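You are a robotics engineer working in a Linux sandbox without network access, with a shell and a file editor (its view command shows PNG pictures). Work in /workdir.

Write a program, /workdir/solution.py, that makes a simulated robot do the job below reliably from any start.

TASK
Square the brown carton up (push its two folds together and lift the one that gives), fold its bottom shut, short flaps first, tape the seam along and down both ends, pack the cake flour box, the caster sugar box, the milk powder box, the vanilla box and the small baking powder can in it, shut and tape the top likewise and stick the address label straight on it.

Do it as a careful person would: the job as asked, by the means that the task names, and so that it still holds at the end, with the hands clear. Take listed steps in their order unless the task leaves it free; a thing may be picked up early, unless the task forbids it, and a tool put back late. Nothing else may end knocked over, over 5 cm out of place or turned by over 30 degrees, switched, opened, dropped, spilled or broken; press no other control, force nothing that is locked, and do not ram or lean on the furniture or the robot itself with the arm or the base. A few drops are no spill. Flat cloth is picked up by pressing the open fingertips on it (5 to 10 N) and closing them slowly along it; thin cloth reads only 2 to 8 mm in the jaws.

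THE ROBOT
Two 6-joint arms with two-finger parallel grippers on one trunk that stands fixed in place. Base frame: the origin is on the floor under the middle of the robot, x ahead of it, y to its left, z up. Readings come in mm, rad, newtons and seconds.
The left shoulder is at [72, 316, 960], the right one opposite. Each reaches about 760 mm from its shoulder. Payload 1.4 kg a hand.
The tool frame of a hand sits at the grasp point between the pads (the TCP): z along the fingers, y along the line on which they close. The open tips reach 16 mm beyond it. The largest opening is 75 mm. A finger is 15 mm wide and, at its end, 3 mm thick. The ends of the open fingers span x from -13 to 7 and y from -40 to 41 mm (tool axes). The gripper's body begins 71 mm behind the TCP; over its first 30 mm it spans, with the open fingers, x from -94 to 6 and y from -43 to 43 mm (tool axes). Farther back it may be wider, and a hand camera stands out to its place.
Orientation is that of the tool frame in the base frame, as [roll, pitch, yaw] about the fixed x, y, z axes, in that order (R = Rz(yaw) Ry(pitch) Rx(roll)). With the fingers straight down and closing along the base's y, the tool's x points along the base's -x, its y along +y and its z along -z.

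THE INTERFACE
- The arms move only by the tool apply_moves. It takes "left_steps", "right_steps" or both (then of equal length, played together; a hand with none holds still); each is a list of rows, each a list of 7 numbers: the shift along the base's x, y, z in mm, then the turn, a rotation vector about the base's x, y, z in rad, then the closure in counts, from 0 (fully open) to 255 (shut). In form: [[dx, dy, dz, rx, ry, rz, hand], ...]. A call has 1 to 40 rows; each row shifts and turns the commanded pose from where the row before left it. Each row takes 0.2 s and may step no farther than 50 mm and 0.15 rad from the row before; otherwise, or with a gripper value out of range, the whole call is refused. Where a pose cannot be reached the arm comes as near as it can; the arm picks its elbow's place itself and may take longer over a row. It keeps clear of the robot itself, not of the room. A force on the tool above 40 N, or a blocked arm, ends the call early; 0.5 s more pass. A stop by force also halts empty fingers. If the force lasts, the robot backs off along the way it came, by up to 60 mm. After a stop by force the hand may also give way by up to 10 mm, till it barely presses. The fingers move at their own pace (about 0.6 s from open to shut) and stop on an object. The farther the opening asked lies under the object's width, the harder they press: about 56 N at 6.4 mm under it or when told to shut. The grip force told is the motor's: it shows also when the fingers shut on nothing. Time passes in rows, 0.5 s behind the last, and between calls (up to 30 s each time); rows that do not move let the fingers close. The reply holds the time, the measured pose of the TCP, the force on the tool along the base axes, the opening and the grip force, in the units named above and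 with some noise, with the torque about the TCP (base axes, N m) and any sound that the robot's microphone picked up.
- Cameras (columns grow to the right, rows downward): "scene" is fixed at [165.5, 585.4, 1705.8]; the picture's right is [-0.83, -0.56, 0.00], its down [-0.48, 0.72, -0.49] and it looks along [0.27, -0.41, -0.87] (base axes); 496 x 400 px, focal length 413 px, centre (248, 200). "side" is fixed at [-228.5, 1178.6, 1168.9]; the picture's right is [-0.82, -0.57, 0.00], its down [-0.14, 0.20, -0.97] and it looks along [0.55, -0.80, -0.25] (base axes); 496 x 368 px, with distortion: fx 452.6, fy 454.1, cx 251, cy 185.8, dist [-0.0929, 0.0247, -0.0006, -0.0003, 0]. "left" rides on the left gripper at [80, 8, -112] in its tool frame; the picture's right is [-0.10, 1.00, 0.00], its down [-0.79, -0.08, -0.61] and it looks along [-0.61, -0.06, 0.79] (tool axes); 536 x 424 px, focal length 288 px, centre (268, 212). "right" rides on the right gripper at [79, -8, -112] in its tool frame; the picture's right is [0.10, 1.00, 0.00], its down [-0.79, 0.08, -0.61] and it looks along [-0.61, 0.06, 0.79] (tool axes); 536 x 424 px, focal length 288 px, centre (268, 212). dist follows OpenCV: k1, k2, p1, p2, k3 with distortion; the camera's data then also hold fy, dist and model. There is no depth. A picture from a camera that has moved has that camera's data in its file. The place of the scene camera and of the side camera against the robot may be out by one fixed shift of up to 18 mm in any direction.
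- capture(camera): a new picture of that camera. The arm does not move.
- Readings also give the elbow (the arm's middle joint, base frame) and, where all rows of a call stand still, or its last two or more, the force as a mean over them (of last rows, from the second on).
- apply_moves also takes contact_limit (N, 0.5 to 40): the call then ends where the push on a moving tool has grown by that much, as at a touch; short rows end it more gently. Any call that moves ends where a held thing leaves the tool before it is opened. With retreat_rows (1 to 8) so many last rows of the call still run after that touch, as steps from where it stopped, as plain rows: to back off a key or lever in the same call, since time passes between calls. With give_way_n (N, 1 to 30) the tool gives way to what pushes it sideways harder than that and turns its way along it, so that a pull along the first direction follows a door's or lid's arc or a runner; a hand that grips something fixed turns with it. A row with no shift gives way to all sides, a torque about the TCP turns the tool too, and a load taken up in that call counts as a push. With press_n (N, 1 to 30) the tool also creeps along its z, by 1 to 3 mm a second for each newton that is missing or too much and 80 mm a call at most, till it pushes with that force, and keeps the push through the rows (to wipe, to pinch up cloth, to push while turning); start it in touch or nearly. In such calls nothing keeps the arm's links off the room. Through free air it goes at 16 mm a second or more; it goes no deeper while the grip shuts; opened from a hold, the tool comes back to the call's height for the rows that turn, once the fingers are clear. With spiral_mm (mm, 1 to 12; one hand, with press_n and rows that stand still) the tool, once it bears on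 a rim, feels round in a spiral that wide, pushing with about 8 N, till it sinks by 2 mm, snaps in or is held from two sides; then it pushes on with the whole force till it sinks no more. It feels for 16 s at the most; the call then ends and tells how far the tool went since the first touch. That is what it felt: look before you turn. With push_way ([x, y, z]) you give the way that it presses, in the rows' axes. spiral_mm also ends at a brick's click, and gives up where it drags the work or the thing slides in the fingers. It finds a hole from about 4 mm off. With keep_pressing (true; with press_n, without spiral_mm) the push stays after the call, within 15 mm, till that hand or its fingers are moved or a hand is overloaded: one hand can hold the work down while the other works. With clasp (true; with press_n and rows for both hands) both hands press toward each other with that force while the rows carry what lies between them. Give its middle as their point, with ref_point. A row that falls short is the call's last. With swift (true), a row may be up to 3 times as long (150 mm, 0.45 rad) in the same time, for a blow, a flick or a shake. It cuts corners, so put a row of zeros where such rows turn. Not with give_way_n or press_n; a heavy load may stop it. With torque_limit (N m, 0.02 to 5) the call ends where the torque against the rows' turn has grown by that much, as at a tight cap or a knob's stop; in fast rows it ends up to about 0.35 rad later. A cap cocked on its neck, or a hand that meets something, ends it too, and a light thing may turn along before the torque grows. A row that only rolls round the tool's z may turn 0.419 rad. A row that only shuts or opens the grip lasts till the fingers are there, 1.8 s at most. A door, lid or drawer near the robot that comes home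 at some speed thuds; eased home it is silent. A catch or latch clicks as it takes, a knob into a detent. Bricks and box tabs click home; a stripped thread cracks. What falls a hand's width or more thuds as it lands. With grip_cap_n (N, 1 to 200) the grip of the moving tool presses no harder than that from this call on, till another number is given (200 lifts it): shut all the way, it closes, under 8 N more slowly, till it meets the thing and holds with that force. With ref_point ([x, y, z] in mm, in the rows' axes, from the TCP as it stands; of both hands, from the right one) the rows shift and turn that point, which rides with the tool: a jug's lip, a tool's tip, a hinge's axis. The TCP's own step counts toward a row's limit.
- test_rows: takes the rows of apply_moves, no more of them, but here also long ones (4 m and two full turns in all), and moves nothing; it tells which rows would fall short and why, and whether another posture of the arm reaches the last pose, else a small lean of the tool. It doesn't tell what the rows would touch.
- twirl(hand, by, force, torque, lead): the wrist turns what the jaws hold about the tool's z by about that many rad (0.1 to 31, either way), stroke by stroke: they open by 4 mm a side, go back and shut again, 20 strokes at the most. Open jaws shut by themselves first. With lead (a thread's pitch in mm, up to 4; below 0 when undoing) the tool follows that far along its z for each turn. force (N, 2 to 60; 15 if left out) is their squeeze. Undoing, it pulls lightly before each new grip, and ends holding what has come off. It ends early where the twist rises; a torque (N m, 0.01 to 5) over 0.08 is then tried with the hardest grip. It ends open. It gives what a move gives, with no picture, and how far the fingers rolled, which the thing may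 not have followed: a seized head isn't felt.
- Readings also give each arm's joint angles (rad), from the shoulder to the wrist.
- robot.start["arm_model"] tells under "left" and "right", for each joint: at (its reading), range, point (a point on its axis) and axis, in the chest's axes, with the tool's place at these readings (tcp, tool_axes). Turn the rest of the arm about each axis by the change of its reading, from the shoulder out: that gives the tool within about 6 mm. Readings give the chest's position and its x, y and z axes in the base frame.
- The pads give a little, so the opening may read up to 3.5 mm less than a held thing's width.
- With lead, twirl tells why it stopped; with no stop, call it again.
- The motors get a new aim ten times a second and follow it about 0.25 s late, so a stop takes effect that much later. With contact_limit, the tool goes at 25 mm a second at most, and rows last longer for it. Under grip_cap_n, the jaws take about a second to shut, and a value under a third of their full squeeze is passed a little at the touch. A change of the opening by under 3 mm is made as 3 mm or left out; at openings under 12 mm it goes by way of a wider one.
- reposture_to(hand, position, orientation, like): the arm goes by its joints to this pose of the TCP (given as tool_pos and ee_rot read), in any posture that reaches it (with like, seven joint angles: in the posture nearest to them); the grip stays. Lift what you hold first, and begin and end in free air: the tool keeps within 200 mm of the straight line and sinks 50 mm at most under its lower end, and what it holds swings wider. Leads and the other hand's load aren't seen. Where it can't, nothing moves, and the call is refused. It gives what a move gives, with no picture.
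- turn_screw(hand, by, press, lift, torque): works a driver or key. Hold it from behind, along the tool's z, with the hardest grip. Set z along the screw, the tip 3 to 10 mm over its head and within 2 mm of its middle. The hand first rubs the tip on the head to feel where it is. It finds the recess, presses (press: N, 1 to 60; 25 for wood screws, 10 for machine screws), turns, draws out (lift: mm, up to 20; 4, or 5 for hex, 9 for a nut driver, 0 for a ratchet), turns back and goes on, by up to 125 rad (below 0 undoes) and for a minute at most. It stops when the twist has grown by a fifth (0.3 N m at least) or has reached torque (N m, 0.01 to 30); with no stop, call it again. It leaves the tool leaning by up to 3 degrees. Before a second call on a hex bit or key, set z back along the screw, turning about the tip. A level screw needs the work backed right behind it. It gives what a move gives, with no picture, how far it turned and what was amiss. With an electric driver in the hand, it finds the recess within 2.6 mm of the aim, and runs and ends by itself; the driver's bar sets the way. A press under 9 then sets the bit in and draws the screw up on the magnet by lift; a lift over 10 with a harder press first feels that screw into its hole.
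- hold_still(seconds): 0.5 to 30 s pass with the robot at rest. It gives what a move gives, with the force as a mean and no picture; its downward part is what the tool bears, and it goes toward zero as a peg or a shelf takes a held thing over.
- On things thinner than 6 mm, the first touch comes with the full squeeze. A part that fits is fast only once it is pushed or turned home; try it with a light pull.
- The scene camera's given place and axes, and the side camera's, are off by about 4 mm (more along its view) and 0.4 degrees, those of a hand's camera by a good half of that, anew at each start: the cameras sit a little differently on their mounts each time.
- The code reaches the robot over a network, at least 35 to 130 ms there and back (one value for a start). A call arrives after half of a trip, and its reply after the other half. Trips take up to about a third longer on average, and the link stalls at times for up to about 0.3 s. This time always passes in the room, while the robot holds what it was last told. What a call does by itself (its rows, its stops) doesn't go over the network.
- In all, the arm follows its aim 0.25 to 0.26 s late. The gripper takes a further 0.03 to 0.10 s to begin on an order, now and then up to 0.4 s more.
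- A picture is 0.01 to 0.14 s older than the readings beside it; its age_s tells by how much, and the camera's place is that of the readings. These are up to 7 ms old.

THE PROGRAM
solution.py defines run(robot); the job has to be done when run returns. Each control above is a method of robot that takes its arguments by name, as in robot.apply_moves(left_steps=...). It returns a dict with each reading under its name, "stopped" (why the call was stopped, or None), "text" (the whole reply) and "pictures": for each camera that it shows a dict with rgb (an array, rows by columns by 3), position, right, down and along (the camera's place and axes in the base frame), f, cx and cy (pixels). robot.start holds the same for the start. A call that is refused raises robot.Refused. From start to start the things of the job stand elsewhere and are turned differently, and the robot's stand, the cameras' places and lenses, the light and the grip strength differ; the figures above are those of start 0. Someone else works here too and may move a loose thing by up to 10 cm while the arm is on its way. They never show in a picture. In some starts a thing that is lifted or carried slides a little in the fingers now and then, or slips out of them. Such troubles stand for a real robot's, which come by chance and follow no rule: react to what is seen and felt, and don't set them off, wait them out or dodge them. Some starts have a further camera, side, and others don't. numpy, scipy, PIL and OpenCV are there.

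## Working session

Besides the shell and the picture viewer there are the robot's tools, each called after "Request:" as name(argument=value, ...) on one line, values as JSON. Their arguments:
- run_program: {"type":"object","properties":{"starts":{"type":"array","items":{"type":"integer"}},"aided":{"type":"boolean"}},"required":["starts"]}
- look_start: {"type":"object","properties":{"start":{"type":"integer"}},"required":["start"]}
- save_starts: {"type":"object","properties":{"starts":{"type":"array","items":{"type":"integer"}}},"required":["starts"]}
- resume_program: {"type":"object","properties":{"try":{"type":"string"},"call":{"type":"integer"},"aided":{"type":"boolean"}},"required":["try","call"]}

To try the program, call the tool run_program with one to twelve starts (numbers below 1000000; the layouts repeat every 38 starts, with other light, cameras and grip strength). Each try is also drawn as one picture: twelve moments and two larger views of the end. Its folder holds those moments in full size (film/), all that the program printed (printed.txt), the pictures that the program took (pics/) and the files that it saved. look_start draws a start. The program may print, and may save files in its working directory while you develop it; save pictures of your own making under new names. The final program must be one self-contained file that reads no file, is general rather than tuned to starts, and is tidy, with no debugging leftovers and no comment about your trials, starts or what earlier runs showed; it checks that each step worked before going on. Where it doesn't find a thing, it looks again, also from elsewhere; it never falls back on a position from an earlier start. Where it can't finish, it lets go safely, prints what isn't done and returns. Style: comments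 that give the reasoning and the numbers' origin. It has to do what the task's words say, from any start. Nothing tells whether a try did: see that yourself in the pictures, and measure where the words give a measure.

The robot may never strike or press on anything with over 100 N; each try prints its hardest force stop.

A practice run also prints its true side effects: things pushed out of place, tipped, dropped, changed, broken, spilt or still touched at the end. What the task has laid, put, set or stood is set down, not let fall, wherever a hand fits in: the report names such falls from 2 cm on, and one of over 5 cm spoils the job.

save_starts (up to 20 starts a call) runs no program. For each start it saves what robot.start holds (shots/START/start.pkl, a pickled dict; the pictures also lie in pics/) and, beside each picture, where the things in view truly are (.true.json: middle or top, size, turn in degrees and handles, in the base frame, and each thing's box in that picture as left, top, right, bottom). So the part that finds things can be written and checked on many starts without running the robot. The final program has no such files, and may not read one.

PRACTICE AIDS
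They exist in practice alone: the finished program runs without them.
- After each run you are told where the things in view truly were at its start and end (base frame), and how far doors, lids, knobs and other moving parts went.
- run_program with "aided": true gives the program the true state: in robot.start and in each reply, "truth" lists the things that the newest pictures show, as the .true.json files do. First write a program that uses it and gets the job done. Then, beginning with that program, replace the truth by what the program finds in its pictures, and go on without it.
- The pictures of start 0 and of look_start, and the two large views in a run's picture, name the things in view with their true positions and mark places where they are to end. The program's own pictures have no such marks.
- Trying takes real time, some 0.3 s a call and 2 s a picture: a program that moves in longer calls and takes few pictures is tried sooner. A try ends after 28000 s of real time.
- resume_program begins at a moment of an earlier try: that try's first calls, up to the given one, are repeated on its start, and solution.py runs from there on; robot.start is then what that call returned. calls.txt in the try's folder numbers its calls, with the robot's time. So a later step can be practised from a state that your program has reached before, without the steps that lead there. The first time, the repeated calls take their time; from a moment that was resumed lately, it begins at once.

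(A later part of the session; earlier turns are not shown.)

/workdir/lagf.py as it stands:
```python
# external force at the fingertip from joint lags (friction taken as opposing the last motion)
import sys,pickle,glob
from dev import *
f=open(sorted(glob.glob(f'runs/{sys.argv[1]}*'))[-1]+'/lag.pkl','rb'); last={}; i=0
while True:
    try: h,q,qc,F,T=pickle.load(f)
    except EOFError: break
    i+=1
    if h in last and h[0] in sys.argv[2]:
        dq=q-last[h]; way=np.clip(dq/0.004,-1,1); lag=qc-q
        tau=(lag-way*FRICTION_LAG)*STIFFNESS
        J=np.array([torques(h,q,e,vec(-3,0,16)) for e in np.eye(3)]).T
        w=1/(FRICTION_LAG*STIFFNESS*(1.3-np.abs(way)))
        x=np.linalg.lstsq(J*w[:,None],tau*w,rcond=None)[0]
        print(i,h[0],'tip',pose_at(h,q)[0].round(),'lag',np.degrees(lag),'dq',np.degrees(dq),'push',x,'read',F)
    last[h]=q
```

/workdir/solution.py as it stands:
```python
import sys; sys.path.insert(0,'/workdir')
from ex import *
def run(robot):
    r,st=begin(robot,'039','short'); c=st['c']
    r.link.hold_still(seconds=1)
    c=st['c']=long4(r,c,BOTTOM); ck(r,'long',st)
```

```bash
cd /workdir; cat src/b_room.py src/d_carton.py src/c_calib.py
```

```text
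# ----------------------------------------------------------------------------------------------
# Keeping clear: the things are boxes, and an arm is a cloud of points and balls.
# ----------------------------------------------------------------------------------------------
TABLE = 740.0


class Box:
    def __init__(self, p, R, size):
        self.p, self.R, self.size = np.asarray(p, float), R, np.asarray(size, float)

    def corners(self):
        return self.p + (np.array(list(product((-0.5, 0.5), repeat=3))) * self.size) @ self.R.T


def gaps(balls, boxes):
    """The least distance from balls (x, y, z, radius) to each box; below zero they are inside."""
    axes = np.array([box.R for box in boxes])
    local = balls[:, :3] @ axes - np.einsum("bi,bij->bj", np.array([box.p for box in boxes]), axes)[:, None]
    over = np.abs(local) - np.array([box.size for box in boxes])[:, None] / 2
    return (np.linalg.norm(np.maximum(over, 0), axis=2) + np.minimum(over.max(2), 0) - balls[:, 3]).min(1)


def apartness(a, b):
    return (cdist(a[:, :3], b[:, :3]) - a[:, 3:] - b[:, 3]).min()


def carried(balls, p, R):
    return np.column_stack([p + balls[:, :3] @ R.T, balls[:, 3]])


def rod(a, b, radius, count):
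    return np.column_stack([np.linspace(a, b, count), np.full(count, radius)])


# The gripper in tool axes, as stated and as measured in the scene camera's pictures: a finger is a
# wedge from its 20 x 3 mm end to its 110 x 25 mm root; behind come rail, motor and camera.
FINGER = np.vstack([rod((x0, y0, 16), (x1, y1, -58), 0, 8) for y0, y1 in ((0, 0), (3, 25))
                    for x0, x1 in zip(np.linspace(-13, 7, 5), np.linspace(-107, 7, 5))])
HAND_BODY = np.vstack([rod((x, -33, -75), (x, 33, -75), 12, 5) for x in np.linspace(-88, -6, 5)]
                      + [rod((-44, 0, -110), (-44, 0, -170), 30, 3), rod((-83, 0, -98), (-83, 0, -98), 18, 1),
                         rod((0, 0, -122), (55, 0, -122), 8, 4), rod((82, -8, -123), (82, 8, -123), 21, 2)])


def arm_balls(hand, q, width, held=None):
    """The arm from the elbow on, with what it holds (balls in tool axes)."""
    p, R, points, axes = chain(hand, q)
    finger, normal = FINGER + [0, width / 2, 0, 0], -SIDE[hand] * axes[4]
    on_tool = [finger, finger * [1, -1, 1, 1], HAND_BODY] + ([] if held is None else [held])
    knuckle = points[3] - 40 * normal
    return np.vstack([carried(np.vstack(on_tool), p, R), rod(points[4] - 70 * normal, points[4] - 40 * normal, 32, 2),
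                      rod(knuckle - 14 * axes[3], knuckle + 14 * axes[3], 35, 2), rod(points[2], points[3], 30, 8)])


class Room:
    """The things round the arms, each a list of boxes under its name."""

    def __init__(self):
        square = np.eye(3)
        self.things = {"table": [Box((700, 0, TABLE - 50), square, (1060, 1800, 100))],
                       "robot": [Box((34, 0, 830), square, (268, 840, 66)), Box((0, 0, 1300), square, (70, 70, 900))]}

    def boxes(self, but=()):
        return [box for name, boxes in self.things.items() if name not in but for box in boxes]

    def clearance(self, balls, others=None, but=()):
        least = gaps(balls, self.boxes(but)).min()
        if others is not None:
            least = min(least, apartness(balls, others))
        return least

    def route(self, arm, goal, others, margin=24.0):
        """Postures that take an arm to a goal with the margin kept, save near ends that have less.

        The shortest way over a net of postures is tried, and where it fails that link is struck out.
        """
        hand, width = arm.hand, max(arm.width, 75 * (1 - arm.grip / 255))

        def free(q):
            return self.clearance(arm_balls(hand, q, width, arm.held), others)

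        ends = [joints_for(hand, *pose[:2])[0] for pose in (arm.aim, goal)]
        allowed = [(pose, free(q)) for pose, q in zip((arm.aim, goal), ends)]

        def fine(q):
            here = pose_at(hand, q)
            return free(q) >= min(margin, *(have - 2 + 0.2 * np.linalg.norm(here[0] - pose[0]) for pose, have in allowed))

        def steps(a, b):
            count = int(np.abs((b - a) * JOINT_LEVER).sum() / 22) + 1
            return [a + (b - a) * (k + 1) / count for k in range(count)]

        dice, nodes, verdicts = np.random.default_rng(0), list(ends), {}
        for spread in (0, 0.12, 0.25, 0.4, 0.5):
            if spread:
                near = [joints_for(hand, p + far * way, R)[0] for p, R in (arm.aim[:2], goal[:2]) for far in (250 * spread, 500 * spread)
                        for way in (Z, -R[:, 2], unit(Z - R[:, 2]), SIDE[hand] * Y, -X)]
                near += [ends[0] + dice.uniform(-0.1, 1.1) * (ends[1] - ends[0]) + dice.normal(0, spread, 6) for _ in range(50)]
                nodes += [q for q in np.clip(near, *(JOINT_RANGE + [0.06, -0.06]).T)
                          if joints_for(hand, *pose_at(hand, q))[1] > 0.03 and fine(q)]
            lengths = cdist(np.array(nodes) * JOINT_LEVER, np.array(nodes) * JOINT_LEVER) + 40
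            for _ in range(120):
                for (i, j), good in verdicts.items():
                    lengths[i, j] *= good
                before = dijkstra(lengths, indices=0, return_predecessors=True)[1]
                if before[1] < 0:
                    break
                way = [1]
                while way[0] != 0:
                    way.insert(0, before[way[0]])
                for i, j in zip(way, way[1:]):
                    if (i, j) not in verdicts:
                        between_them = steps(nodes[i], nodes[j])
                        verdicts[i, j] = verdicts[j, i] = all(map(fine, between_them[1::2] + between_them[::2]))
                    if not verdicts[i, j]:
                        break
                else:
                    return [nodes[i] for i in way]
        raise Trouble(f"the {hand} arm finds no free way to {np.round(goal[0])}")
# ----------------------------------------------------------------------------------------------
# The carton: four walls round a parallelogram, and eight flaps. Sizes as measured in pictures.
# ----------------------------------------------------------------------------------------------
LONG, WIDE, HIGH, FLAP, CARD = 220.0, 150.0, 101.0, 75.0, 3.5
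BOTTOM, TOP = -1, 1
FRONT, BACK = "front", "back"
WALLS = (FRONT, RIGHT, BACK, LEFT)


class Carton:
    """Middle p, and axes R: along the seam (to the left), front to back wall, bottom to top.

    skew is the angle by which the end walls have risen from flat (90 degrees: square), and flaps
    holds how far each (end, wall) flap is folded in (90 degrees: shut).
    """

    def __init__(self, p, R, skew=90.0, flaps=None):
        self.p, self.R, self.skew = p, R, skew
        self.flaps = dict(flaps or {(end, wall): 0.0 for end in (BOTTOM, TOP) for wall in WALLS})

    def wall(self, name):
        """The middle of a wall's inner face, its outward normal, its direction and its width."""
        along, across, up = self.R.T
        rising = across * np.sin(np.radians(self.skew)) - along * np.cos(np.radians(self.skew))
        if name in SIDE:
            return self.p + SIDE[name] * LONG / 2 * along, SIDE[name] * cross(rising, up), rising, WIDE
        s = 1 if name == BACK else -1
        return self.p + s * WIDE / 2 * rising, s * across, along, LONG

    def hinge(self, end, name):
        """The middle of a flap's crease; the short flaps' lies one card's thickness farther in."""
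        return self.wall(name)[0] + end * (HIGH / 2 - CARD * (name in SIDE)) * self.R[:, 2]

    def flap(self, end, name, angle=None):
        """The way from a flap's crease to its free edge, and its outward normal."""
        angle = np.radians(self.flaps[end, name] if angle is None else angle)
        out, up = self.wall(name)[1], end * self.R[:, 2]
        return up * np.cos(angle) - out * np.sin(angle), out * np.cos(angle) + up * np.sin(angle)

    def boxes(self):
        panels = []
        for name in WALLS:
            middle, out, _, width = self.wall(name)
            panels.append(Box(middle + CARD / 2 * out, frame(self.R[:, 2], y=out), (width, CARD, HIGH)))
            for end in (BOTTOM, TOP):
                way, normal = self.flap(end, name)
                panels.append(Box(self.hinge(end, name) + FLAP / 2 * way + CARD / 2 * normal, frame(way, y=normal),
                                  (width - 2 * CARD * (name in SIDE), CARD, FLAP)))
        return panels
# ----------------------------------------------------------------------------------------------
# Calibration: the joints' offsets, from how the same spots appear in pictures from many postures.
# ----------------------------------------------------------------------------------------------
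def feature_tracks(views):
    """Spots seen in two or more pictures, as lists of (picture number, pixel)."""
    sift, matcher, found = cv2.SIFT_create(1200, contrastThreshold=0.015), cv2.BFMatcher(), []
    for view in views:
        keys, marks = sift.detectAndCompute(cv2.cvtColor(view.rgb, cv2.COLOR_RGB2GRAY), view.free.astype(np.uint8))
        # OpenCV's SIFT reports places a quarter pixel too far right and down.
        found.append((np.array([k.pt for k in keys]).reshape(-1, 2) - 0.25, marks))
    parent = {}

    def root(item):
        while parent.setdefault(item, item) != item:
            item = parent[item]
        return item

    for i, a in enumerate(views):
        for j, b in enumerate(views[:i]):
            if min(len(found[i][0]), len(found[j][0])) < 12:
                continue
            pairs = np.array([(m.queryIdx, m.trainIdx) for m, second in matcher.knnMatch(found[i][1], found[j][1], k=2)
                              if m.distance < 0.75 * second.distance]).reshape(-1, 2)
            if len(pairs) < 10:
                continue
            flat_a, flat_b = (found[i][0][pairs[:, 0]] - a.centre) / a.f, (found[j][0][pairs[:, 1]] - b.centre) / b.f
            agree = cv2.findEssentialMat(flat_a, flat_b, np.eye(3), cv2.RANSAC, 0.99, 1 / a.f)[1]
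            if agree is not None and agree.sum() >= 9:
                for m, n in pairs[agree.ravel() > 0]:
                    parent[root((i, m))] = root((j, n))
    groups = {}
    for item in list(parent):
        groups.setdefault(root(item), []).append(item)
    return [[(i, found[i][0][k]) for i, k in group] for group in groups.values()
            if len({i for i, _ in group}) == len(group)]


def meeting_point(origins, directions):
    """The point nearest to several rays, and how well they fix it (0: parallel)."""
    d = directions / np.linalg.norm(directions, axis=1, keepdims=True)
    across = np.eye(3) - d[:, :, None] * d[:, None, :]
    total = across.sum(0)
    return np.linalg.solve(total + 1e-9 * np.eye(3), np.einsum("nij,nj->i", across, origins)), np.linalg.eigvalsh(total)[0]


def pixel_slopes(view, points):
    """How pixels move with their points (n, 2, 3) and with a shift and turn of the camera (n, 2, 6)."""
    lever = points - view.p
    local = lever @ view.R
    slope = np.zeros((len(points), 2, 3))
    slope[:, 0, 0] = slope[:, 1, 1] = 1
    slope[:, :, 2] = -local[:, :2] / local[:, 2:]
    slope = (view.f / local[:, 2])[:, None, None] * slope @ view.R.T
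    return slope, np.concatenate([-slope, np.cross(slope, lever[:, None, :])], 2)


def camera_slopes(view):
    """How a hand camera shifts and turns with each joint (6, 6), and with its mount (6, 6)."""
    _, R, points, axes = chain(view.hand, view.q)
    return np.hstack([np.cross(axes, view.p - points), axes]).T, np.kron(np.eye(2), R)


# Spread of the unknowns before any picture: joint offsets and play (measured over many postures), the
# gears' give, and the mount (the stated 2 mm and 0.25 degrees).
OFFSET_SPREAD = np.radians([0.6, 0.6, 0.6, 2.5, 2.5, 2.5])
PLAY_SPREAD = np.radians([0.18, 0.1, 0.1, 0.2, 0.2, 0.2])
ARM_SPREAD = np.r_[OFFSET_SPREAD, 0.5 * GEAR_GIVE, [1.5] * 3, np.radians([0.2] * 3)]


class Calibration:
    """Bundle adjustment over both arms' unknowns (18 each) and each picture's joint play (6)."""

    def __init__(self, arms, views):
        self.arms, self.views = arms, views
        self.values = np.zeros(36 + 6 * len(views))
        self.spread = np.r_[ARM_SPREAD, ARM_SPREAD, np.tile(PLAY_SPREAD, len(views))]
        self.apply()
        points, sightings = [], []
        for track in feature_tracks(views):
            origins = np.array([views[i].p for i, _ in track])
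            point, firmness = meeting_point(origins, np.array([views[i].rays(pixel) for i, pixel in track]))
            # Keep what lies on or over the table, seen from two sides, and off by no more than 9 degrees.
            miss = max(np.linalg.norm(views[i].project(point) - pixel) for i, pixel in track)
            if firmness > 0.01 and miss < 45 and 150 < point[0] < 1100 and abs(point[1]) < 800 and 660 < point[2] < 1200:
                sightings += [(i, len(points), *pixel) for i, pixel in track]
                points.append(point)
        self.points, sightings = np.array(points).reshape(-1, 3), np.array(sightings).reshape(-1, 4)
        self.seen_in, self.seen, self.pixels = sightings[:, 0].astype(int), sightings[:, 1].astype(int), sightings[:, 2:]
        self.miss = np.zeros(len(sightings))

    def apply(self):
        for k, hand in enumerate(SIDE):
            arm, own = self.arms[hand], self.values[18 * k:18 * k + 18]
            arm.offset, arm.give, arm.mount = own[:6].copy(), GEAR_GIVE + own[6:12], own[12:].copy()
        for i, view in enumerate(self.views):
            place(view, self.arms[view.hand], self.values[36 + 6 * i:42 + 6 * i])

    def camera_by_values(self, i):
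        view, slopes = self.views[i], np.zeros((6, len(self.values)))
        by_joint, by_mount = camera_slopes(view)
        first = 18 * list(SIDE).index(view.hand)
        slopes[:, first:first + 18] = np.hstack([by_joint, by_joint * view.torque, by_mount])
        slopes[:, 36 + 6 * i:42 + 6 * i] = by_joint
        return slopes

    def step(self, tolerance, more=None):
        """One Gauss-Newton step; sightings off by over tolerance pixels count less and less.

        more: a further normal matrix and gradient over the cameras' shifts and turns.
        """
        n, m = len(self.views), len(self.points)
        cameras, gradient = np.zeros((6 * n, 6 * n)), np.zeros(6 * n)
        mixed, own, own_gradient = np.zeros((6 * n, m, 3)), np.tile(1e-5 * np.eye(3), (m, 1, 1)), np.zeros((m, 3))
        for i, view in enumerate(self.views):
            mine, block = self.seen_in == i, slice(6 * i, 6 * i + 6)
            which = self.seen[mine]
            error = view.project(self.points[which]) - self.pixels[mine]
            self.miss[mine] = np.linalg.norm(error, axis=1)
            # A feature's place is good to about 0.4 pixels.
            weight = 1 / (0.4 * np.sqrt(1 + (self.miss[mine] / tolerance) ** 2))
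            by_point, by_camera = (s * weight[:, None, None] for s in pixel_slopes(view, self.points[which]))
            error = error * weight[:, None]
            cameras[block, block] = np.einsum("nki,nkj->ij", by_camera, by_camera)
            gradient[block] = np.einsum("nki,nk->i", by_camera, error)
            mixed[block, which] = np.einsum("nki,nkj->inj", by_camera, by_point)
            own[which] += np.einsum("nki,nkj->nij", by_point, by_point)
            own_gradient[which] += np.einsum("nki,nk->ni", by_point, error)
        inverse = np.linalg.inv(own)
        reduced = np.einsum("cmi,mij->cmj", mixed, inverse).reshape(6 * n, -1)
        cameras -= reduced @ mixed.reshape(6 * n, -1).T
        gradient -= reduced @ own_gradient.ravel()
        if more is not None:
            cameras, gradient = cameras + more[0], gradient + more[1]
        slopes = np.vstack([self.camera_by_values(i) for i in range(n)]) * self.spread
        normal = slopes.T @ cameras @ slopes + np.eye(len(self.values))
        change = -np.linalg.solve(normal, slopes.T @ gradient + self.values / self.spread)
        self.values += change * self.spread
        self.points -= np.einsum("mij,mj->mi", inverse, own_gradient + np.einsum("cmi,c->mi", mixed, slopes @ change))
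        self.apply()
        self.covariance = np.linalg.inv(normal) * np.outer(self.spread, self.spread)

    def solve(self):
        for k in range(22):
            self.step(max(0.6, 20 * 0.8 ** k))
        return [int(np.sum((self.miss < 1.5) & np.isin(self.seen_in, [i for i, v in enumerate(self.views) if v.hand == hand])))
                for hand in SIDE]


def pointing(tilt, toward=0.0, roll=0.0):
    """Tool axes with the fingers raised by tilt degrees from straight down, toward that azimuth."""
    return rot(Z, toward) @ rot(Y, -tilt) @ frame(-Z, x=-X) @ rot(Z, roll)


# Postures of the left arm for the survey (the right one mirrors them): place, tilt, azimuth, roll.
# They keep 200 mm over the table, short of the leaflet, and turn every wrist joint both ways.
SURVEY = [((230, 420, 1080), 18, 5, 0), ((350, 400, 1000), 8, 0, -40), ((340, 400, 1020), 45, -55, -25),
          ((330, 230, 1000), 55, -20, 45), ((290, 150, 1090), 22, -20, 0), ((370, 190, 1000), 22, -10, 65),
          ((380, 220, 980), 50, 5, -60), ((270, 300, 1100), 35, 20, -20)]


def survey_pose(hand, place, tilt, toward, roll):
    s = SIDE[hand]
    return vec(*place) * [1, s, 1], pointing(tilt, s * toward, s * roll)


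def survey(robot):
    """Look over the table from all survey postures and calibrate the arms from the pictures."""
    views = []
    for posture in SURVEY:
        robot.swing({hand: survey_pose(hand, *posture) for hand in SIDE}, speed=160, wait=2)
        views += [robot.look(hand) for hand in SIDE]
    calibration = Calibration(robot.arm, views)
    calibration.solve()
    for arm in robot.arm.values():
        arm.aim = arm.pose()
    return calibration
```

Request:
resume_program(try="039_start36", call=116, aided=true)

```text
start 36: the program crashed; ended at 216 s after 9 calls; force stops 0; side effects: kit carton right bottom is still touched; kit carton left bottom is still touched; kit carton back bottom is still touched; kit carton front bottom is still touched; picture: runs/041_start36/film.png
truly, at the start (base frame, mm): brown carton middle [423.0, 95.0, 742.0], turned -88.0 degrees; cake flour box middle [457.0, 333.0, 764.0], turned -170.0 degrees; brown carton inside top [379.0, 94.0, 818.0], turned -88.0 degrees; caster sugar box middle [442.0, 417.0, 761.0], turned -170.0 degrees; milk powder box middle [472.0, 500.0, 759.0], turned -170.0 degrees; vanilla box middle [455.0, 566.0, 758.0], turned -170.0 degrees; small baking powder can middle [365.0, 514.0, 764.0], turned -170.0 degrees; address label middle [393.0, -417.0, 823.0], turned -88.0 degrees; brown carton back bottom flap middle [338.0, -57.0, 751.0], turned to 0.0 degrees (shut 90.0, open 0.0); brown carton front bottom flap middle [334.0, 92.0, 742.0], turned to 0.0 degrees (shut 90.0, open 0.0); brown carton left bottom flap middle [337.0, 128.0, 748.0], turned to 0.0 degrees (shut 90.0, open 0.0); brown carton back wall middle [427.0, -55.0, 751.0], turned to 178.0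 degrees (shut 90.0, open 0.0); brown carton left wall middle [422.0, 130.0, 748.0], turned to 2.0 degrees (shut 90.0, open 0.0); brown carton back top flap middle [516.0, -53.0, 751.0], turned to 0.0 degrees (shut 90.0, open 0.0); brown carton front top flap middle [512.0, 97.0, 742.0], turned to 0.0 degrees (shut 90.0, open 0.0); brown carton left top flap middle [507.0, 132.0, 748.0], turned to 0.0 degrees (shut 90.0, open 0.0)
truly, at the end (base frame, mm): brown carton middle [364.0, 10.0, 866.0], turned -64.0 degrees; cake flour box middle [457.0, 333.0, 764.0], turned -170.0 degrees; brown carton inside top [433.0, 44.0, 911.0], turned -64.0 degrees; caster sugar box middle [442.0, 417.0, 761.0], turned -170.0 degrees; milk powder box middle [472.0, 500.0, 759.0], turned -170.0 degrees; vanilla box middle [455.0, 566.0, 758.0], turned -170.0 degrees; small baking powder can middle [365.0, 514.0, 764.0], turned -170.0 degrees; address label middle [393.0, -417.0, 823.0], turned -88.0 degrees; brown carton front bottom flap middle [363.0, 10.0, 955.0], turned to -1.9 degrees (shut 90.0, open 0.0); brown carton back bottom flap middle [496.0, 73.0, 955.0], turned to 11.1 degrees (shut 90.0, open 0.0); brown carton right bottom flap middle [467.0, -23.0, 907.0], turned to 99.1 degrees (shut 90.0, open 0.0); brown carton left bottom flap middle [400.0, 109.0, 911.0], turned to 94.0 degrees (shut 90.0, open 0.0); brown carton right wall middle [483.0, -57.0, 866.0], turned to 89.0 degrees (shut 90.0, open 0.0); brown carton left wall middle [384.0, 143.0, 866.0], turned to 89.0 degrees (shut 90.0, open 0.0); brown carton back wall middle [503.0, 76.0, 866.0], turned to 91.0 degrees (shut 90.0, open 0.0); brown carton front top flap middle [365.0, 10.0, 778.0], turned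 to 1.0 degrees (shut 90.0, open 0.0)
truly, parts that move: brown carton back bottom flap turns from 90 (shut) to 0 (open) degrees: 0 at the start, 0 to 11.1 on the way, 11.1 at the end; brown carton front bottom flap turns from 90 (shut) to 0 (open) degrees: 0 at the start, -1.9 to 0.1 on the way, -1.9 at the end; brown carton left bottom flap turns from 90 (shut) to 0 (open) degrees: 0 at the start, 0 to 138.6 on the way, 94 at the end; brown carton back wall turns from 90 (shut) to 0 (open) degrees: 178 at the start, 84 to 178 on the way, 91 at the end; brown carton left wall turns from 90 (shut) to 0 (open) degrees: 2 at the start, 2 to 96 on the way, 89 at the end; brown carton back top flap turns from 90 (shut) to 0 (open) degrees: 0 at the start, 0 to 0.1 on the way, 0.1 at the end; brown carton front top flap turns from 90 (shut) to 0 (open) degrees: 0 at the start, 0 to 1 on the way, 1 at the end; brown carton left top flap turns from 90 (shut) to 0 (open) degrees: 0 at the start, 0 to 0 on the way, 0 at the end
Traceback (most recent call last):
  File "solution.py", line 6, in run
    c=st['c']=long4(r,c,BOTTOM); ck(r,'long',st)
              ~~~~~^^^^^^^^^^^^
  File "/workdir/ex.py", line 220, in long4
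    r.follow({LEFT:[F(4,-3,4),F(14,-3,8),F(28,-3,8)]},speed=30,wait=1); assert tell('far28').flaps[end,g.far]>12
                                                                               ^^^^^^^^^^^^^^^^^^^^^^^^^^^^^^^^^
AssertionError
```

```bash
cd /workdir; cat runs/041_start36/log.txt; ls runs/041_start36 runs/041_start36/pics runs/041_start36/film
```

```text
held #123 p [417.5  32.1 866.3] along az 116 el -0 top pitch -90 skew 89.0 bf=-2 br=99 bl=94 res 0.7/5
   F [-0.1 -0.2  3.4] [3.4 4.1 7. ] err [ 1.3 -0.   3.9] [-2.8 -4.4  8.2]
far28 #125 p [417.5  32.  866.3] along az 116 el 0 top pitch -90 skew 89.0 bf=-2 bb=11 br=99 bl=94 res 0.3/5
   F [4.7 2.2 8.7] [2.4 2.6 5.8] err [13.1  2.9 17.7] [-3.  -4.6  8. ]
runs/041_start36:
calls.txt
film
film.png
lag.pkl
log.txt
pics
printed.txt
solution.py

runs/041_start36/film:
00_132s.png
01_142s.png
02_142s.png
03_150s.png
04_164s.png
05_190s.png
06_190s.png
07_204s.png
08_213s.png
09_216s.png
10_216s.png
11_216s.png

runs/041_start36/pics:
152_scene.json
152_scene.png
154_scene.json
154_scene.png
```

View /workdir/runs/041_start36/film.png

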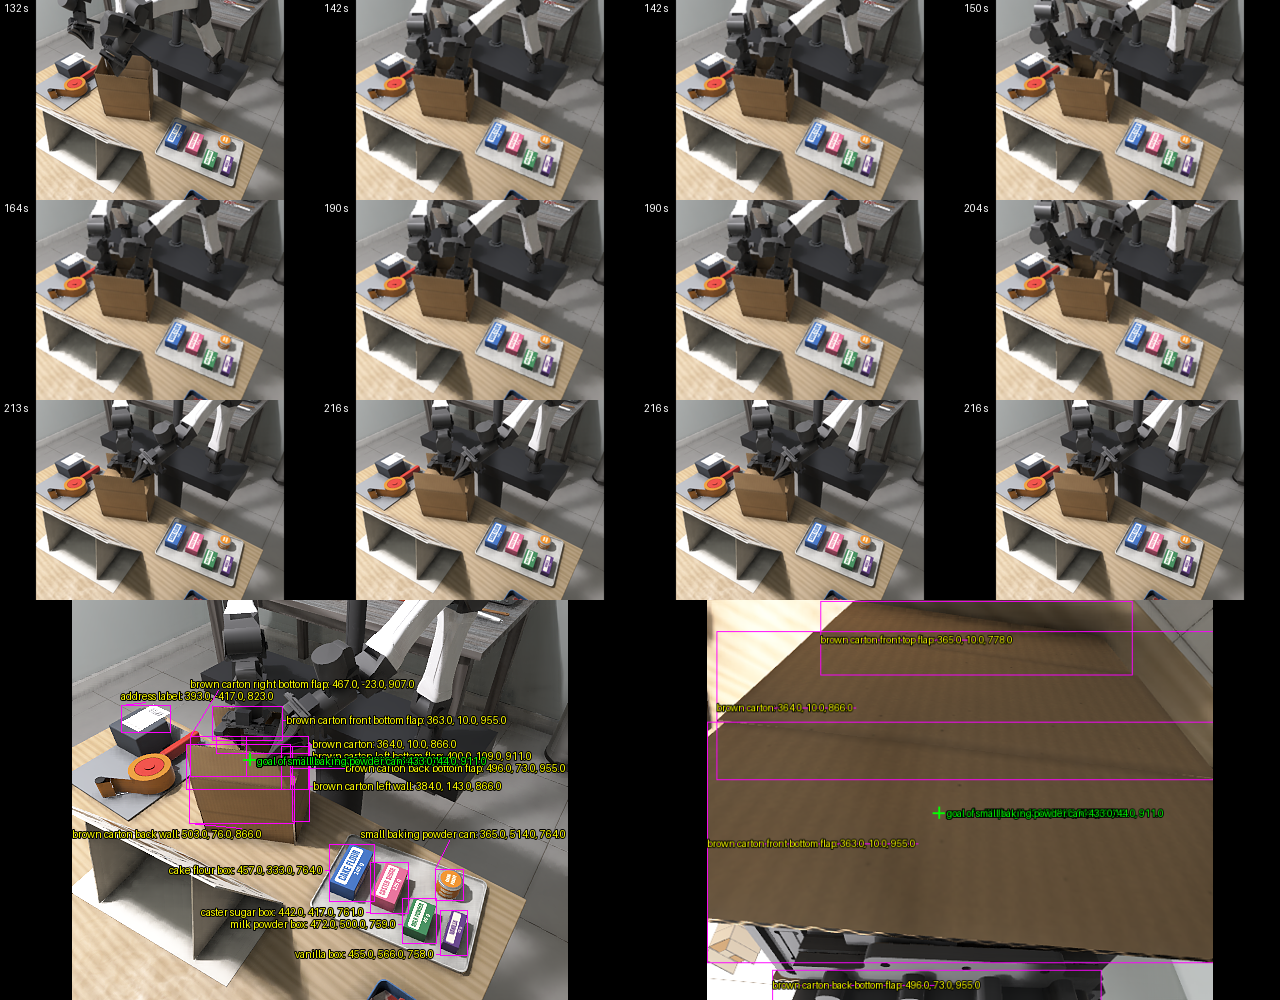

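```bash
cd /workdir; cat crop.py; cat geo.py; python3 crop.py 4 runs/041_start36/pics/154_scene.png:90,10,330,250; python3 lagf.py 041 lr | tail -12
```

```text
import sys,glob,cv2,numpy as np
# crop.py scale  file:x0,y0,x1,y1 ...   (hand pics are turned upright first)
s=float(sys.argv[1]); ims=[]
for a in sys.argv[2:]:
    f,b=a.split(':'); f=sorted(glob.glob(f))[-1]; im=cv2.imread(f)
    if f.endswith(('left.png','right.png')): im=im[::-1,::-1]
    x0,y0,x1,y1=map(int,b.split(',')); ims.append(cv2.resize(im[y0:y1,x0:x1],None,fx=s,fy=s,interpolation=cv2.INTER_CUBIC))
H=max(i.shape[0] for i in ims); cv2.imwrite('v/a.png',np.hstack([np.pad(i,((0,H-i.shape[0]),(0,4),(0,0))) for i in ims]))
# offline clearance model: convex parts with sample points
import numpy as np,cv2,itertools
from scipy.spatial import ConvexHull
from sol import *
class Part:
    def __init__(s,name,V,step=9):
        s.name=name; V=np.array(V,float); H=ConvexHull(V); s.V=V; s.F=H.simplices; s.E=np.unique(H.equations.round(5),axis=0); P=[]
        for a,b,c in V[H.simplices]:
            n=int(max(np.linalg.norm(b-a),np.linalg.norm(c-a),np.linalg.norm(c-b))/step)+1
            P+=[a+(b-a)*i/n+(c-a)*j/n for i in range(n+1) for j in range(n+1-i)]
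        P=np.array(P); s.P=P[np.unique((P/(step*.6)).round(),axis=0,return_index=True)[1]]; s.P=np.vstack([s.P,V])
    def at(s,p,R,name=None):
        o=Part.__new__(Part); o.name=name or s.name; o.V=s.V@R.T+p; o.P=s.P@R.T+p; o.F=s.F; n=s.E[:,:3]@R.T; o.E=np.c_[n,s.E[:,3]-n@p]
        o.c=(o.V.max(0)+o.V.min(0))/2; o.r=np.linalg.norm(o.V-o.c,axis=1).max(); return o
    def dist(s,P): return (P@s.E[:,:3].T+s.E[:,3]).max(1).min()
def box(name,x,y,z,step=9): return Part(name,list(itertools.product(x,y,z)),step)
def cyl(name,c,r,z,n=12,step=12): return Part(name,[(c[0]+r*np.cos(a),c[1]+r*np.sin(a),h) for a in np.arange(n)*2*np.pi/n for h in z],step)
FING={s:Part('finger',[(x,s*y,16) for x in (-13,7) for y in (0,3)]+[(x,s*y,z) for x in (-103,7) for y in (0,25) for z in (-52,-64)],6) for s in (1,-1)}
BODY=[box('rail',(-98,4),(-43,43),(-85,-64)),box('block',(-94,-72),(-18,18),(-110,-85)),cyl('motor',(-44,0),29,(-85,-192)),box('bracket',(-14,70),(-5,5),(-127,-118)),box('camera',(66,98),(-22,22),(-140,-106))]
J5=cyl('j5',(0,0),30,(-88,-28)); J4=cyl('j4',(0,0),30,(-34,34)); FORE=cyl('fore',(0,0),28,(0,252),8,25); UPPER=cyl('upper',(0,0),36,(0,264),8,25)
def hand(h,pose,w=0,arm=True):
    p,R=pose; o=[FING[s].at(p+s*w/2*R[:,1],R) for s in (1,-1)]+[b.at(p,R) for b in BODY]
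    if arm:
        q=joints_for(h,p,R)[0]; _,_,P,A=chain(h,q); normal=-SIDE[h]*A[4]
        o+=[J5.at(P[4],frame(normal,y=A[1])),J4.at(P[3]-40*normal,frame(A[1],x=normal)),FORE.at(P[2],frame(P[3]-P[2],y=A[1])),UPPER.at(P[1],frame(P[2]-P[1],y=A[1]))]
    for a in o: a.name=h[0]+'.'+a.name
    return o
GUN=[box('handle',(-153,-28),(-28,-6),(-14,14)),cyl('roll',(34,7.5),55,(-26,32),16),cyl('roller',(141,-50),12.5,(-26,26),12,6),Part('plate',[(a,b,c) for a,b in ((-28,-28),(-28,-6),(150,-55),(140,-20),(60,30)) for c in (-29,-26)]),box('blade',(120,135),(-27,-23),(-26,26),6)]
def gun(o,Rg): return [g.at(o,Rg,'g.'+g.name) for g in GUN]
WALL={LONG:box('w',(-110,110),(0,3.5),(-50.5,50.5),14),WIDE:box('w',(-75,75),(0,3.5),(-50.5,47),14)}
FL={LONG:box('f',(-109,109),(0,3.5),(0,75),10),WIDE:box('f',(-71.5,71.5),(0,3.5),(0,75),10)}
def carton(c):
    o=[]
    for w in WALLS:
        p,n,d,L=c.wall(w); o.append(WALL[L].at(p,frame(c.R[:,2],y=n),'c.'+w))
        for e in (BOTTOM,TOP):
            way,m=c.flap(e,w); o.append(FL[L].at(c.hinge(e,w),frame(way,y=m),'c.%s%s'%('t' if e>0 else 'b',w[0])))
    return o
TABLE=box('table',(200,900),(-800,800),(700,740),2000).at(0*Z,np.eye(3)); BEAM=box('beam',(-100,168),(-420,420),(798,863),2000).at(0*Z,np.eye(3)); MAST=cyl('mast',(0,0),30,(860,1700),8,2000).at(0*Z,np.eye(3))
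def gaps(A,B,below=15):
    o={}
    for a in A:
        for b in B:
            if np.linalg.norm(a.c-b.c)-a.r-b.r>below: continue
            d=b.dist(a.P)
            if d<below and len(b.P)>60: d=min(max(d,-50),max(a.dist(b.P),d-6))
            if d<below: o[a.name+'|'+b.name]=min(round(d),o.get(a.name+'|'+b.name,99))
    return dict(sorted(o.items(),key=lambda t:t[1]))
def draw(parts,look,az,el,scale=1.2,size=(520,520),label=''):
    d=-(rot(Z,az)@rot(Y,-el)@X); r=unit(cross(d,Z)) if el<89 else rot(Z,az)@Y; dn=cross(d,r); M=np.array([r,dn,d]); T=[]
    col={'l':(200,120,90),'r':(90,170,90),'c':(90,150,200),'g':(40,90,240)}
    for p in parts:
        V=(p.V-look)@M.T
        for f in p.F:
            t=V[f]; n=cross(t[1]-t[0],t[2]-t[0]); n/=np.linalg.norm(n)+1e-9
            T.append((t,np.array(col.get(p.name[0] if p.name[1:2]=='.' else '',(170,170,170)))*(.45+.55*abs(n@unit([.3,.5,.8])))))
    im=np.full((size[1],size[0],3),255,np.uint8); zb=np.full(im.shape[:2],1e9)
    for t,c in T:
        u=t[:,:2]*scale+np.array(size)/2; lo=np.maximum(u.min(0).astype(int),0); hi=np.minimum(u.max(0).astype(int)+2,size)
        A=np.c_[u,np.ones(3)]
        if (hi<=lo).any() or abs(np.linalg.det(A))<1e-3: continue
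        gx,gy=np.meshgrid(np.arange(lo[0],hi[0]),np.arange(lo[1],hi[1])); w=np.stack([gx,gy,np.ones_like(gx)],-1)@np.linalg.inv(A); z=w@t[:,2]
        s=(slice(lo[1],hi[1]),slice(lo[0],hi[0])); m=(w.min(-1)>=-1e-6)&(z<zb[s]); zb[s][m]=z[m]; im[s][m]=c
    cv2.putText(im,label,(5,18),0,.55,(0,0,0)); return im
def sheet(ims,cols):
    ims=ims+[ims[0]*0]*(-len(ims)%cols); cv2.imwrite('/workdir/v/a.png',np.vstack([np.hstack(ims[i:i+cols]) for i in range(0,len(ims),cols)]))
3 r tip [382.  33. 960.] lag [ 0.2 -1.4  0.9 -1.1  0.7  0.7] dq [ 0.1  0.5  4.6 -3.   0.8  0.5] push [-0.4 -0.5  5.5] read [4.4 4.  1. ]
4 l tip [ 473.  145. 1026.] lag [-0.3  0.6  1.  -1.5 -0.7 -0.5] dq [-0.   1.1  2.5 -4.5 -0.3 -1.3] push [ 0.9 -0.3  0.4] read [-0.6 -1.7  2.5]
5 l tip [ 472.  145. 1026.] lag [-0.3 -0.7  0.8  0.4 -0.8 -0.4] dq [ 0.1 -0.1  0.2 -0.1  0.1 -0.1] push [-4.3  1.   1.4] read [ 3.7 -1.3  1.2]
6 r tip [385.  33. 964.] lag [-0.2 -1.3  0.3 -0.5  0.7  0.8] dq [-0.3 -1.2  1.1 -1.4 -0.   0.3] push [-0.9 -0.2  2.1] read [5.3 4.6 3. ]
7 l tip [ 472.  145. 1026.] lag [-0.2 -0.8  0.8  1.2 -0.5 -0.4] dq [-0.1 -0.   0.   0.1 -0.3 -0. ] push [-4.7  2.3  1.1] read [ 2.7 -1.2  0.7]
8 r tip [385.  33. 964.] lag [-0.1 -1.3 -1.6  1.3  0.7  0.9] dq [-0.  -0.1  0.   0.  -0.  -0. ] push [-0.9 -1.4  4.5] read [ 1.1  1.  -0.5]
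9 r tip [382.  30. 931.] lag [-0.3  0.7  0.9 -1.8  0.4  0.5] dq [ 0.2 -1.9 10.6 -8.5  0.5  0.3] push [ 1.3  1.5 -3.9] read [3.4 4.1 7. ]
10 l tip [ 472.  145. 1011.] lag [-0.2  0.9  1.1 -1.  -0.6 -0.5] dq [ 0.   1.1  2.5 -3.7  0.1  0.1] push [ 0.7 -0.6 -0.3] read [-0.1 -0.2  3.4]
11 l tip [ 455.  136. 1009.] lag [ 1.6  1.3  3.4  9.3 -0.7  0.6] dq [ 3.5 -2.9  6.2 -6.8  4.4  1.2] push [-10.6   1.9  -8.6] read [4.7 2.2 8.7]
```

View /workdir/v/a.png

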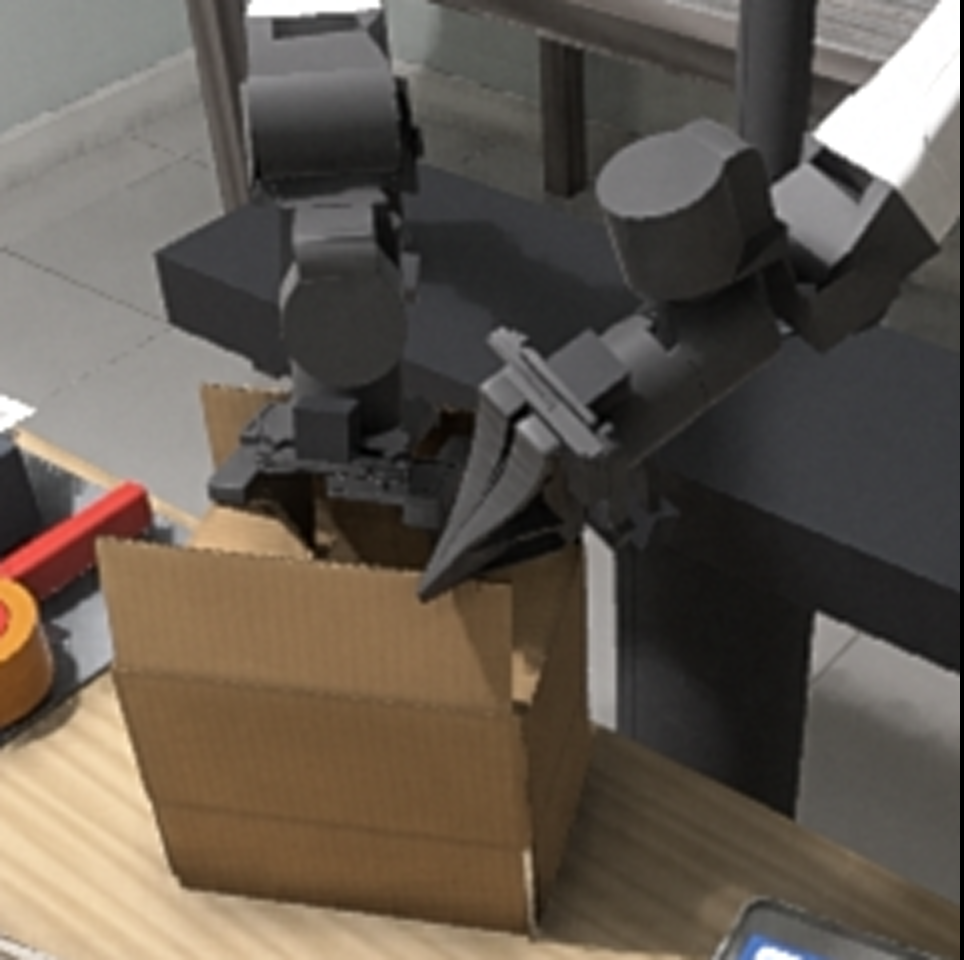

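```bash
cd /workdir; for n in 032 033 034 039 040; do echo == $n; cat runs/${n}_start36/solution.py | tail -n +3 | cut -c1-260; cut -c1-200 runs/${n}_start36/log.txt; done; cat lagf.py
```

```text
== 032
def run(robot):
    r,st=begin(robot,'029','s135'); c=st['c']
    r.follow({h:[lifted(a.aim,1020)] for h,a in r.arm.items()})
    c=st['c']=long2(r,c,BOTTOM); r.link.capture(camera='side'); ck(r,'long',st)
above #113 p [366.8  48.9 866.3] along az 96 el -0 top pitch -90 skew 87.4 br=66 bf=-2 bb=-2 bl=64 res 0.6/6
    [ 8.5  0.2 49.6] [-4.   2.  -1.1] [3.1 2.7 1.5]
sole4 #116 p [367.1  51.  866.4] along az 96 el -0 top pitch -90 skew 87.4 br=94 bf=-2 bb=-2 bl=91 res 0.8/7
    [10.1 -4.7 -9.1] [0.2 0.2 5. ] [2.2 2.2 1.2]
near25 #118 p [370.1  50.9 866.3] along az 96 el -0 top pitch -90 skew 87.4 br=94 bf=11 bb=-2 bl=92 res 0.6/6
    [12.7 -4.7 -9.7] [0.2 0.4 5.1] [-5.8 -3.9  0.5]
near50 #120 p [377.5  55.9 866.3] along az 98 el -0 top pitch -90 skew 87.4 br=94 bf=24 bb=-2 bl=92 res 0.6/6
    [19.2 -0.3 -9.6] [2.4 2.7 4.6] [-8.5 -5.4  3.2]
out #122 p [397.6  68.2 866.4] along az 105 el -0 top pitch -90 skew 88.3 bf=10 br=66 bb=-1 bl=84 res 0.5/6
    [ 6.5 51.1 97.4] [-0.9 -0.7 -2.6] [-2.4 -1.  -0.3]
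near90 #124 p [433.6  83.  866.3] along az 111 el -0 top pitch -90 skew 88.3 bf=10 br=66 bl=83 bb=-1 tf=-4 res 0.4/5
    [ 5.8 51.7 97.8] [-0.9 -0.4 -2.9] [-2.7 -2.5 11.3]
far90 #129 p [411.2  86.5 866.3] along az 121 el 0 top pitch -90 skew 88.3 bb=3 bf=10 br=66 bl=84 res 0.4/5
    [161.8 124.5  52.7] [4.8 6.5 7.8] [-4.6 -4.4 13.1]
rest #132 p [395.6  75.  867. ] along az 152 el -0 top pitch -90 skew 88.8 bf=9 bb=2 br=66 bl=79 res 0.5/5
    [124.6 145.3  84.9] [-4.  -1.2 -1.2] [4.6 1.7 1.3]
== CK long call 134 t 159.1
== 033
def run(robot):
    r,st=begin(robot,'029','s135'); c=st['c']
    r.follow({h:[lifted(a.aim,1020)] for h,a in r.arm.items()})
    c=st['c']=long2(r,c,BOTTOM); r.link.capture(camera='side'); ck(r,'long',st)
sole4 #115 p [366.5  48.9 866.3] along az 96 el -0 top pitch -90 skew 87.4 br=95 bf=-2 bl=94 res 0.5/6
    [-16.3  -6.9  -9.8] [ 0.1 -0.1  5. ] [ 4.5  1.1 -0.4]
far25 #117 p [360.8  47.  867.9] along az 95 el -0 top pitch -89 skew 87.4 br=95 bb=7 bf=-2 bl=95 tf=3 res 0.5/6
    [-22.5  -8.  -10.4] [-1.9  0.5  5.3] [7.9 1.5 1. ]
== 034
def run(robot):
    r,st=begin(robot,'029','s135'); c=st['c']
    r.follow({h:[lifted(a.aim,1020)] for h,a in r.arm.items()})
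    c=st['c']=long2(r,c,BOTTOM); r.link.capture(camera='side'); ck(r,'long',st)
sole #115 p [366.6  48.9 866.3] along az 96 el -0 top pitch -90 skew 87.4 br=101 bb=-1 bf=-2 bl=98 res 0.7/6
    [-14.5  -1.8 -15.2] [0.5 0.2 5.5] [-0.8  0.5 -2.2] err [ 0.8 -4.  -2.4] [ 0.7 -0.1  0.2]
far25 #117 p [351.5  44.9 866.4] along az 91 el -0 top pitch -90 skew 87.4 br=104 bb=5 bf=-1 bl=100 tf=3 res 0.5/7
    [-16.    0.6 -17.4] [-1.5 -0.4  5.2] [7.8 1.  0.6] err [-0.2 -1.9 -5.3] [  6.3  -6.2 -17.8]
== 039
def run(robot):
    r,st=begin(robot,'038','stood'); c=st['c']
    c=st['c']=short_flaps(r,c,BOTTOM,143,holds=(5,10,20)); r.link.hold_still(seconds=10); c=st['c']=carton_truth(r,c); ck(r,'short',st)
    c=st['c']=long_flaps(r,c,BOTTOM,96,holds=(10,30)); ck(r,'long',st)
deep143 #100 p [419.1  32.6 866.4] along az 115 el -0 top pitch -90 skew 89.7 br=133 bl=135 res 0.6/5
[array([383.7,  74.6, 882.4]), array([427.2, -36.9, 884.1])]
rest after 5 #103 p [416.8  31.5 866.3] along az 115 el -0 top pitch -90 skew 89.7 bl=80 br=80 res 0.7/5
deep143 #105 p [418.3  32.2 866.3] along az 115 el -0 top pitch -90 skew 89.4 bl=139 br=139 res 0.6/5
[array([382.7,  77.2, 880.2]), array([419.4, -41.2, 878.5])]
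rest after 10 #108 p [417.8  31.9 866.3] along az 116 el -0 top pitch -90 skew 89.4 bl=84 br=85 res 0.7/5
deep143 #110 p [419.4  32.4 866.3] along az 116 el -0 top pitch -90 skew 89.1 bl=138 br=137 res 0.5/5
[array([383. ,  76.3, 880.7]), array([419. , -40.8, 879.6])]
rest after 20 #113 p [418.6  32.1 866.3] along az 116 el -0 top pitch -90 skew 89.0 bl=84 br=85 res 0.6/5
 #115 p [418.6  32.1 866.3] along az 116 el -0 top pitch -90 skew 89.0 bl=84 br=85 res 0.6/5
== CK short call 116 t 204.6
long30 #121 p [420.9  36.3 866.3] along az 120 el -0 top pitch -90 skew 88.5 bb=6 bf=14 bl=84 br=85 res 0.5/5
[array([494. ,  79.1, 959.3]), array([362. ,   2. , 961.6])] [8.3 3.1 1.4] [-7.4 -5.2  1.1]
long60 #123 p [421.1  37.3 866.3] along az 120 el -0 top pitch -90 skew 89.3 bb=12 bf=28 br=85 bl=85 res 0.5/5
[array([488.2,  79.1, 960. ]), array([372.8,   6.3, 957.8])] [9.1 4.5 3.8] [-8.8 -5.7  4.6]
long96 #125 p [413.8  32.5 866.3] along az 122 el -0 top pitch -90 skew 87.6 bb=11 bf=69 br=87 bl=89 tf=4 res 0.4/5
[array([482.9,  74.3, 944.4]), array([383.5,  12.1, 936. ])] [4.9 5.1 7.5] [-8.4 -3.   5.3]
rest after 10 #128 p [408.4  24.6 870.3] along az 122 el -0 top pitch -87 skew 87.6 bf=42 bb=4 br=86 bl=88 tf=2 res 0.5/5
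long96 #130 p [404.6  24.1 866.3] along az 124 el 0 top pitch -90 skew 87.4 bf=81 bb=6 br=89 bl=90 tb=-1 res 0.5/5
[array([472.4,  79. , 920.2]), array([386.8,   7.9, 931.5])] [5.4 4.6 4.2] [-8.  -3.8  5.1]
rest after 30 #133 p [403.2  22.4 870.4] along az 123 el 0 top pitch -87 skew 87.4 bb=3 bf=50 br=87 bl=89 tf=2 res 0.6/5
== CK long call 134 t 268.8
== 040
def run(robot):
    r,st=begin(robot,'038','stood'); c=st['c']
    c=st['c']=short_flaps(r,c,BOTTOM,166,holds=(10,)); ck(r,'short',st)
    c=st['c']=long_flaps(r,c,BOTTOM,100,holds=(10,)); ck(r,'long',st)
deep166 #100 p [419.   31.  866.5] along az 117 el 0 top pitch -90 skew 89.7 br=153 bl=152 res 0.6/5
[array([377.5,  84.6, 868.1]), array([434.6, -50. , 872.1])]
rest after 10 #103 p [414.2  31.2 866.3] along az 116 el -0 top pitch -90 skew 89.4 bl=92 br=93 res 0.6/5
== CK short call 104 t 157.5
long30 #109 p [415.9  34.4 866.3] along az 120 el 0 top pitch -90 skew 87.4 bb=6 bf=15 bl=92 br=93 tb=1 res 0.5/5
[array([488.7,  77. , 959. ]), array([356.8,   2.7, 964.8])] [8.2 3.3 1.2] [-7.5 -3.9  1.5]
long60 #111 p [415.9  34.3 866.3] along az 120 el -0 top pitch -90 skew 87.4 bb=12 bf=30 br=93 bl=92 res 0.5/5
[array([483.9,  75.4, 959.3]), array([368.4,   7.7, 959.7])] [8.9 4.  4. ] [-9.  -4.7  3.8]
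long100 #113 p [407.9  29.4 866.3] along az 122 el -0 top pitch -90 skew 87.4 bb=11 bf=71 br=93 bl=92 tf=5 res 0.4/5
[array([478.2,  72.2, 939.1]), array([379.5,  12.4, 935. ])] [4.5 4.9 7.2] [-5.4 -2.6  8. ]
rest after 10 #116 p [401.1  23.9 870.6] along az 122 el -0 top pitch -87 skew 88.5 bb=4 bf=44 br=93 bl=92 tf=2 res 0.6/5
== CK long call 117 t 186.6
# external force at the fingertip from joint lags (friction taken as opposing the last motion)
import sys,pickle,glob
from dev import *
f=open(sorted(glob.glob(f'runs/{sys.argv[1]}*'))[-1]+'/lag.pkl','rb'); last={}; i=0
while True:
    try: h,q,qc,F,T=pickle.load(f)
    except EOFError: break
    i+=1
    if h in last and h[0] in sys.argv[2]:
        dq=q-last[h]; way=np.clip(dq/0.004,-1,1); lag=qc-q
        tau=(lag-way*FRICTION_LAG)*STIFFNESS
        J=np.array([torques(h,q,e,vec(-3,0,16)) for e in np.eye(3)]).T
        w=1/(FRICTION_LAG*STIFFNESS*(1.3-np.abs(way)))
        x=np.linalg.lstsq(J*w[:,None],tau*w,rcond=None)[0]
        print(i,h[0],'tip',pose_at(h,q)[0].round(),'lag',np.degrees(lag),'dq',np.degrees(dq),'push',x,'read',F)
    last[h]=q
```

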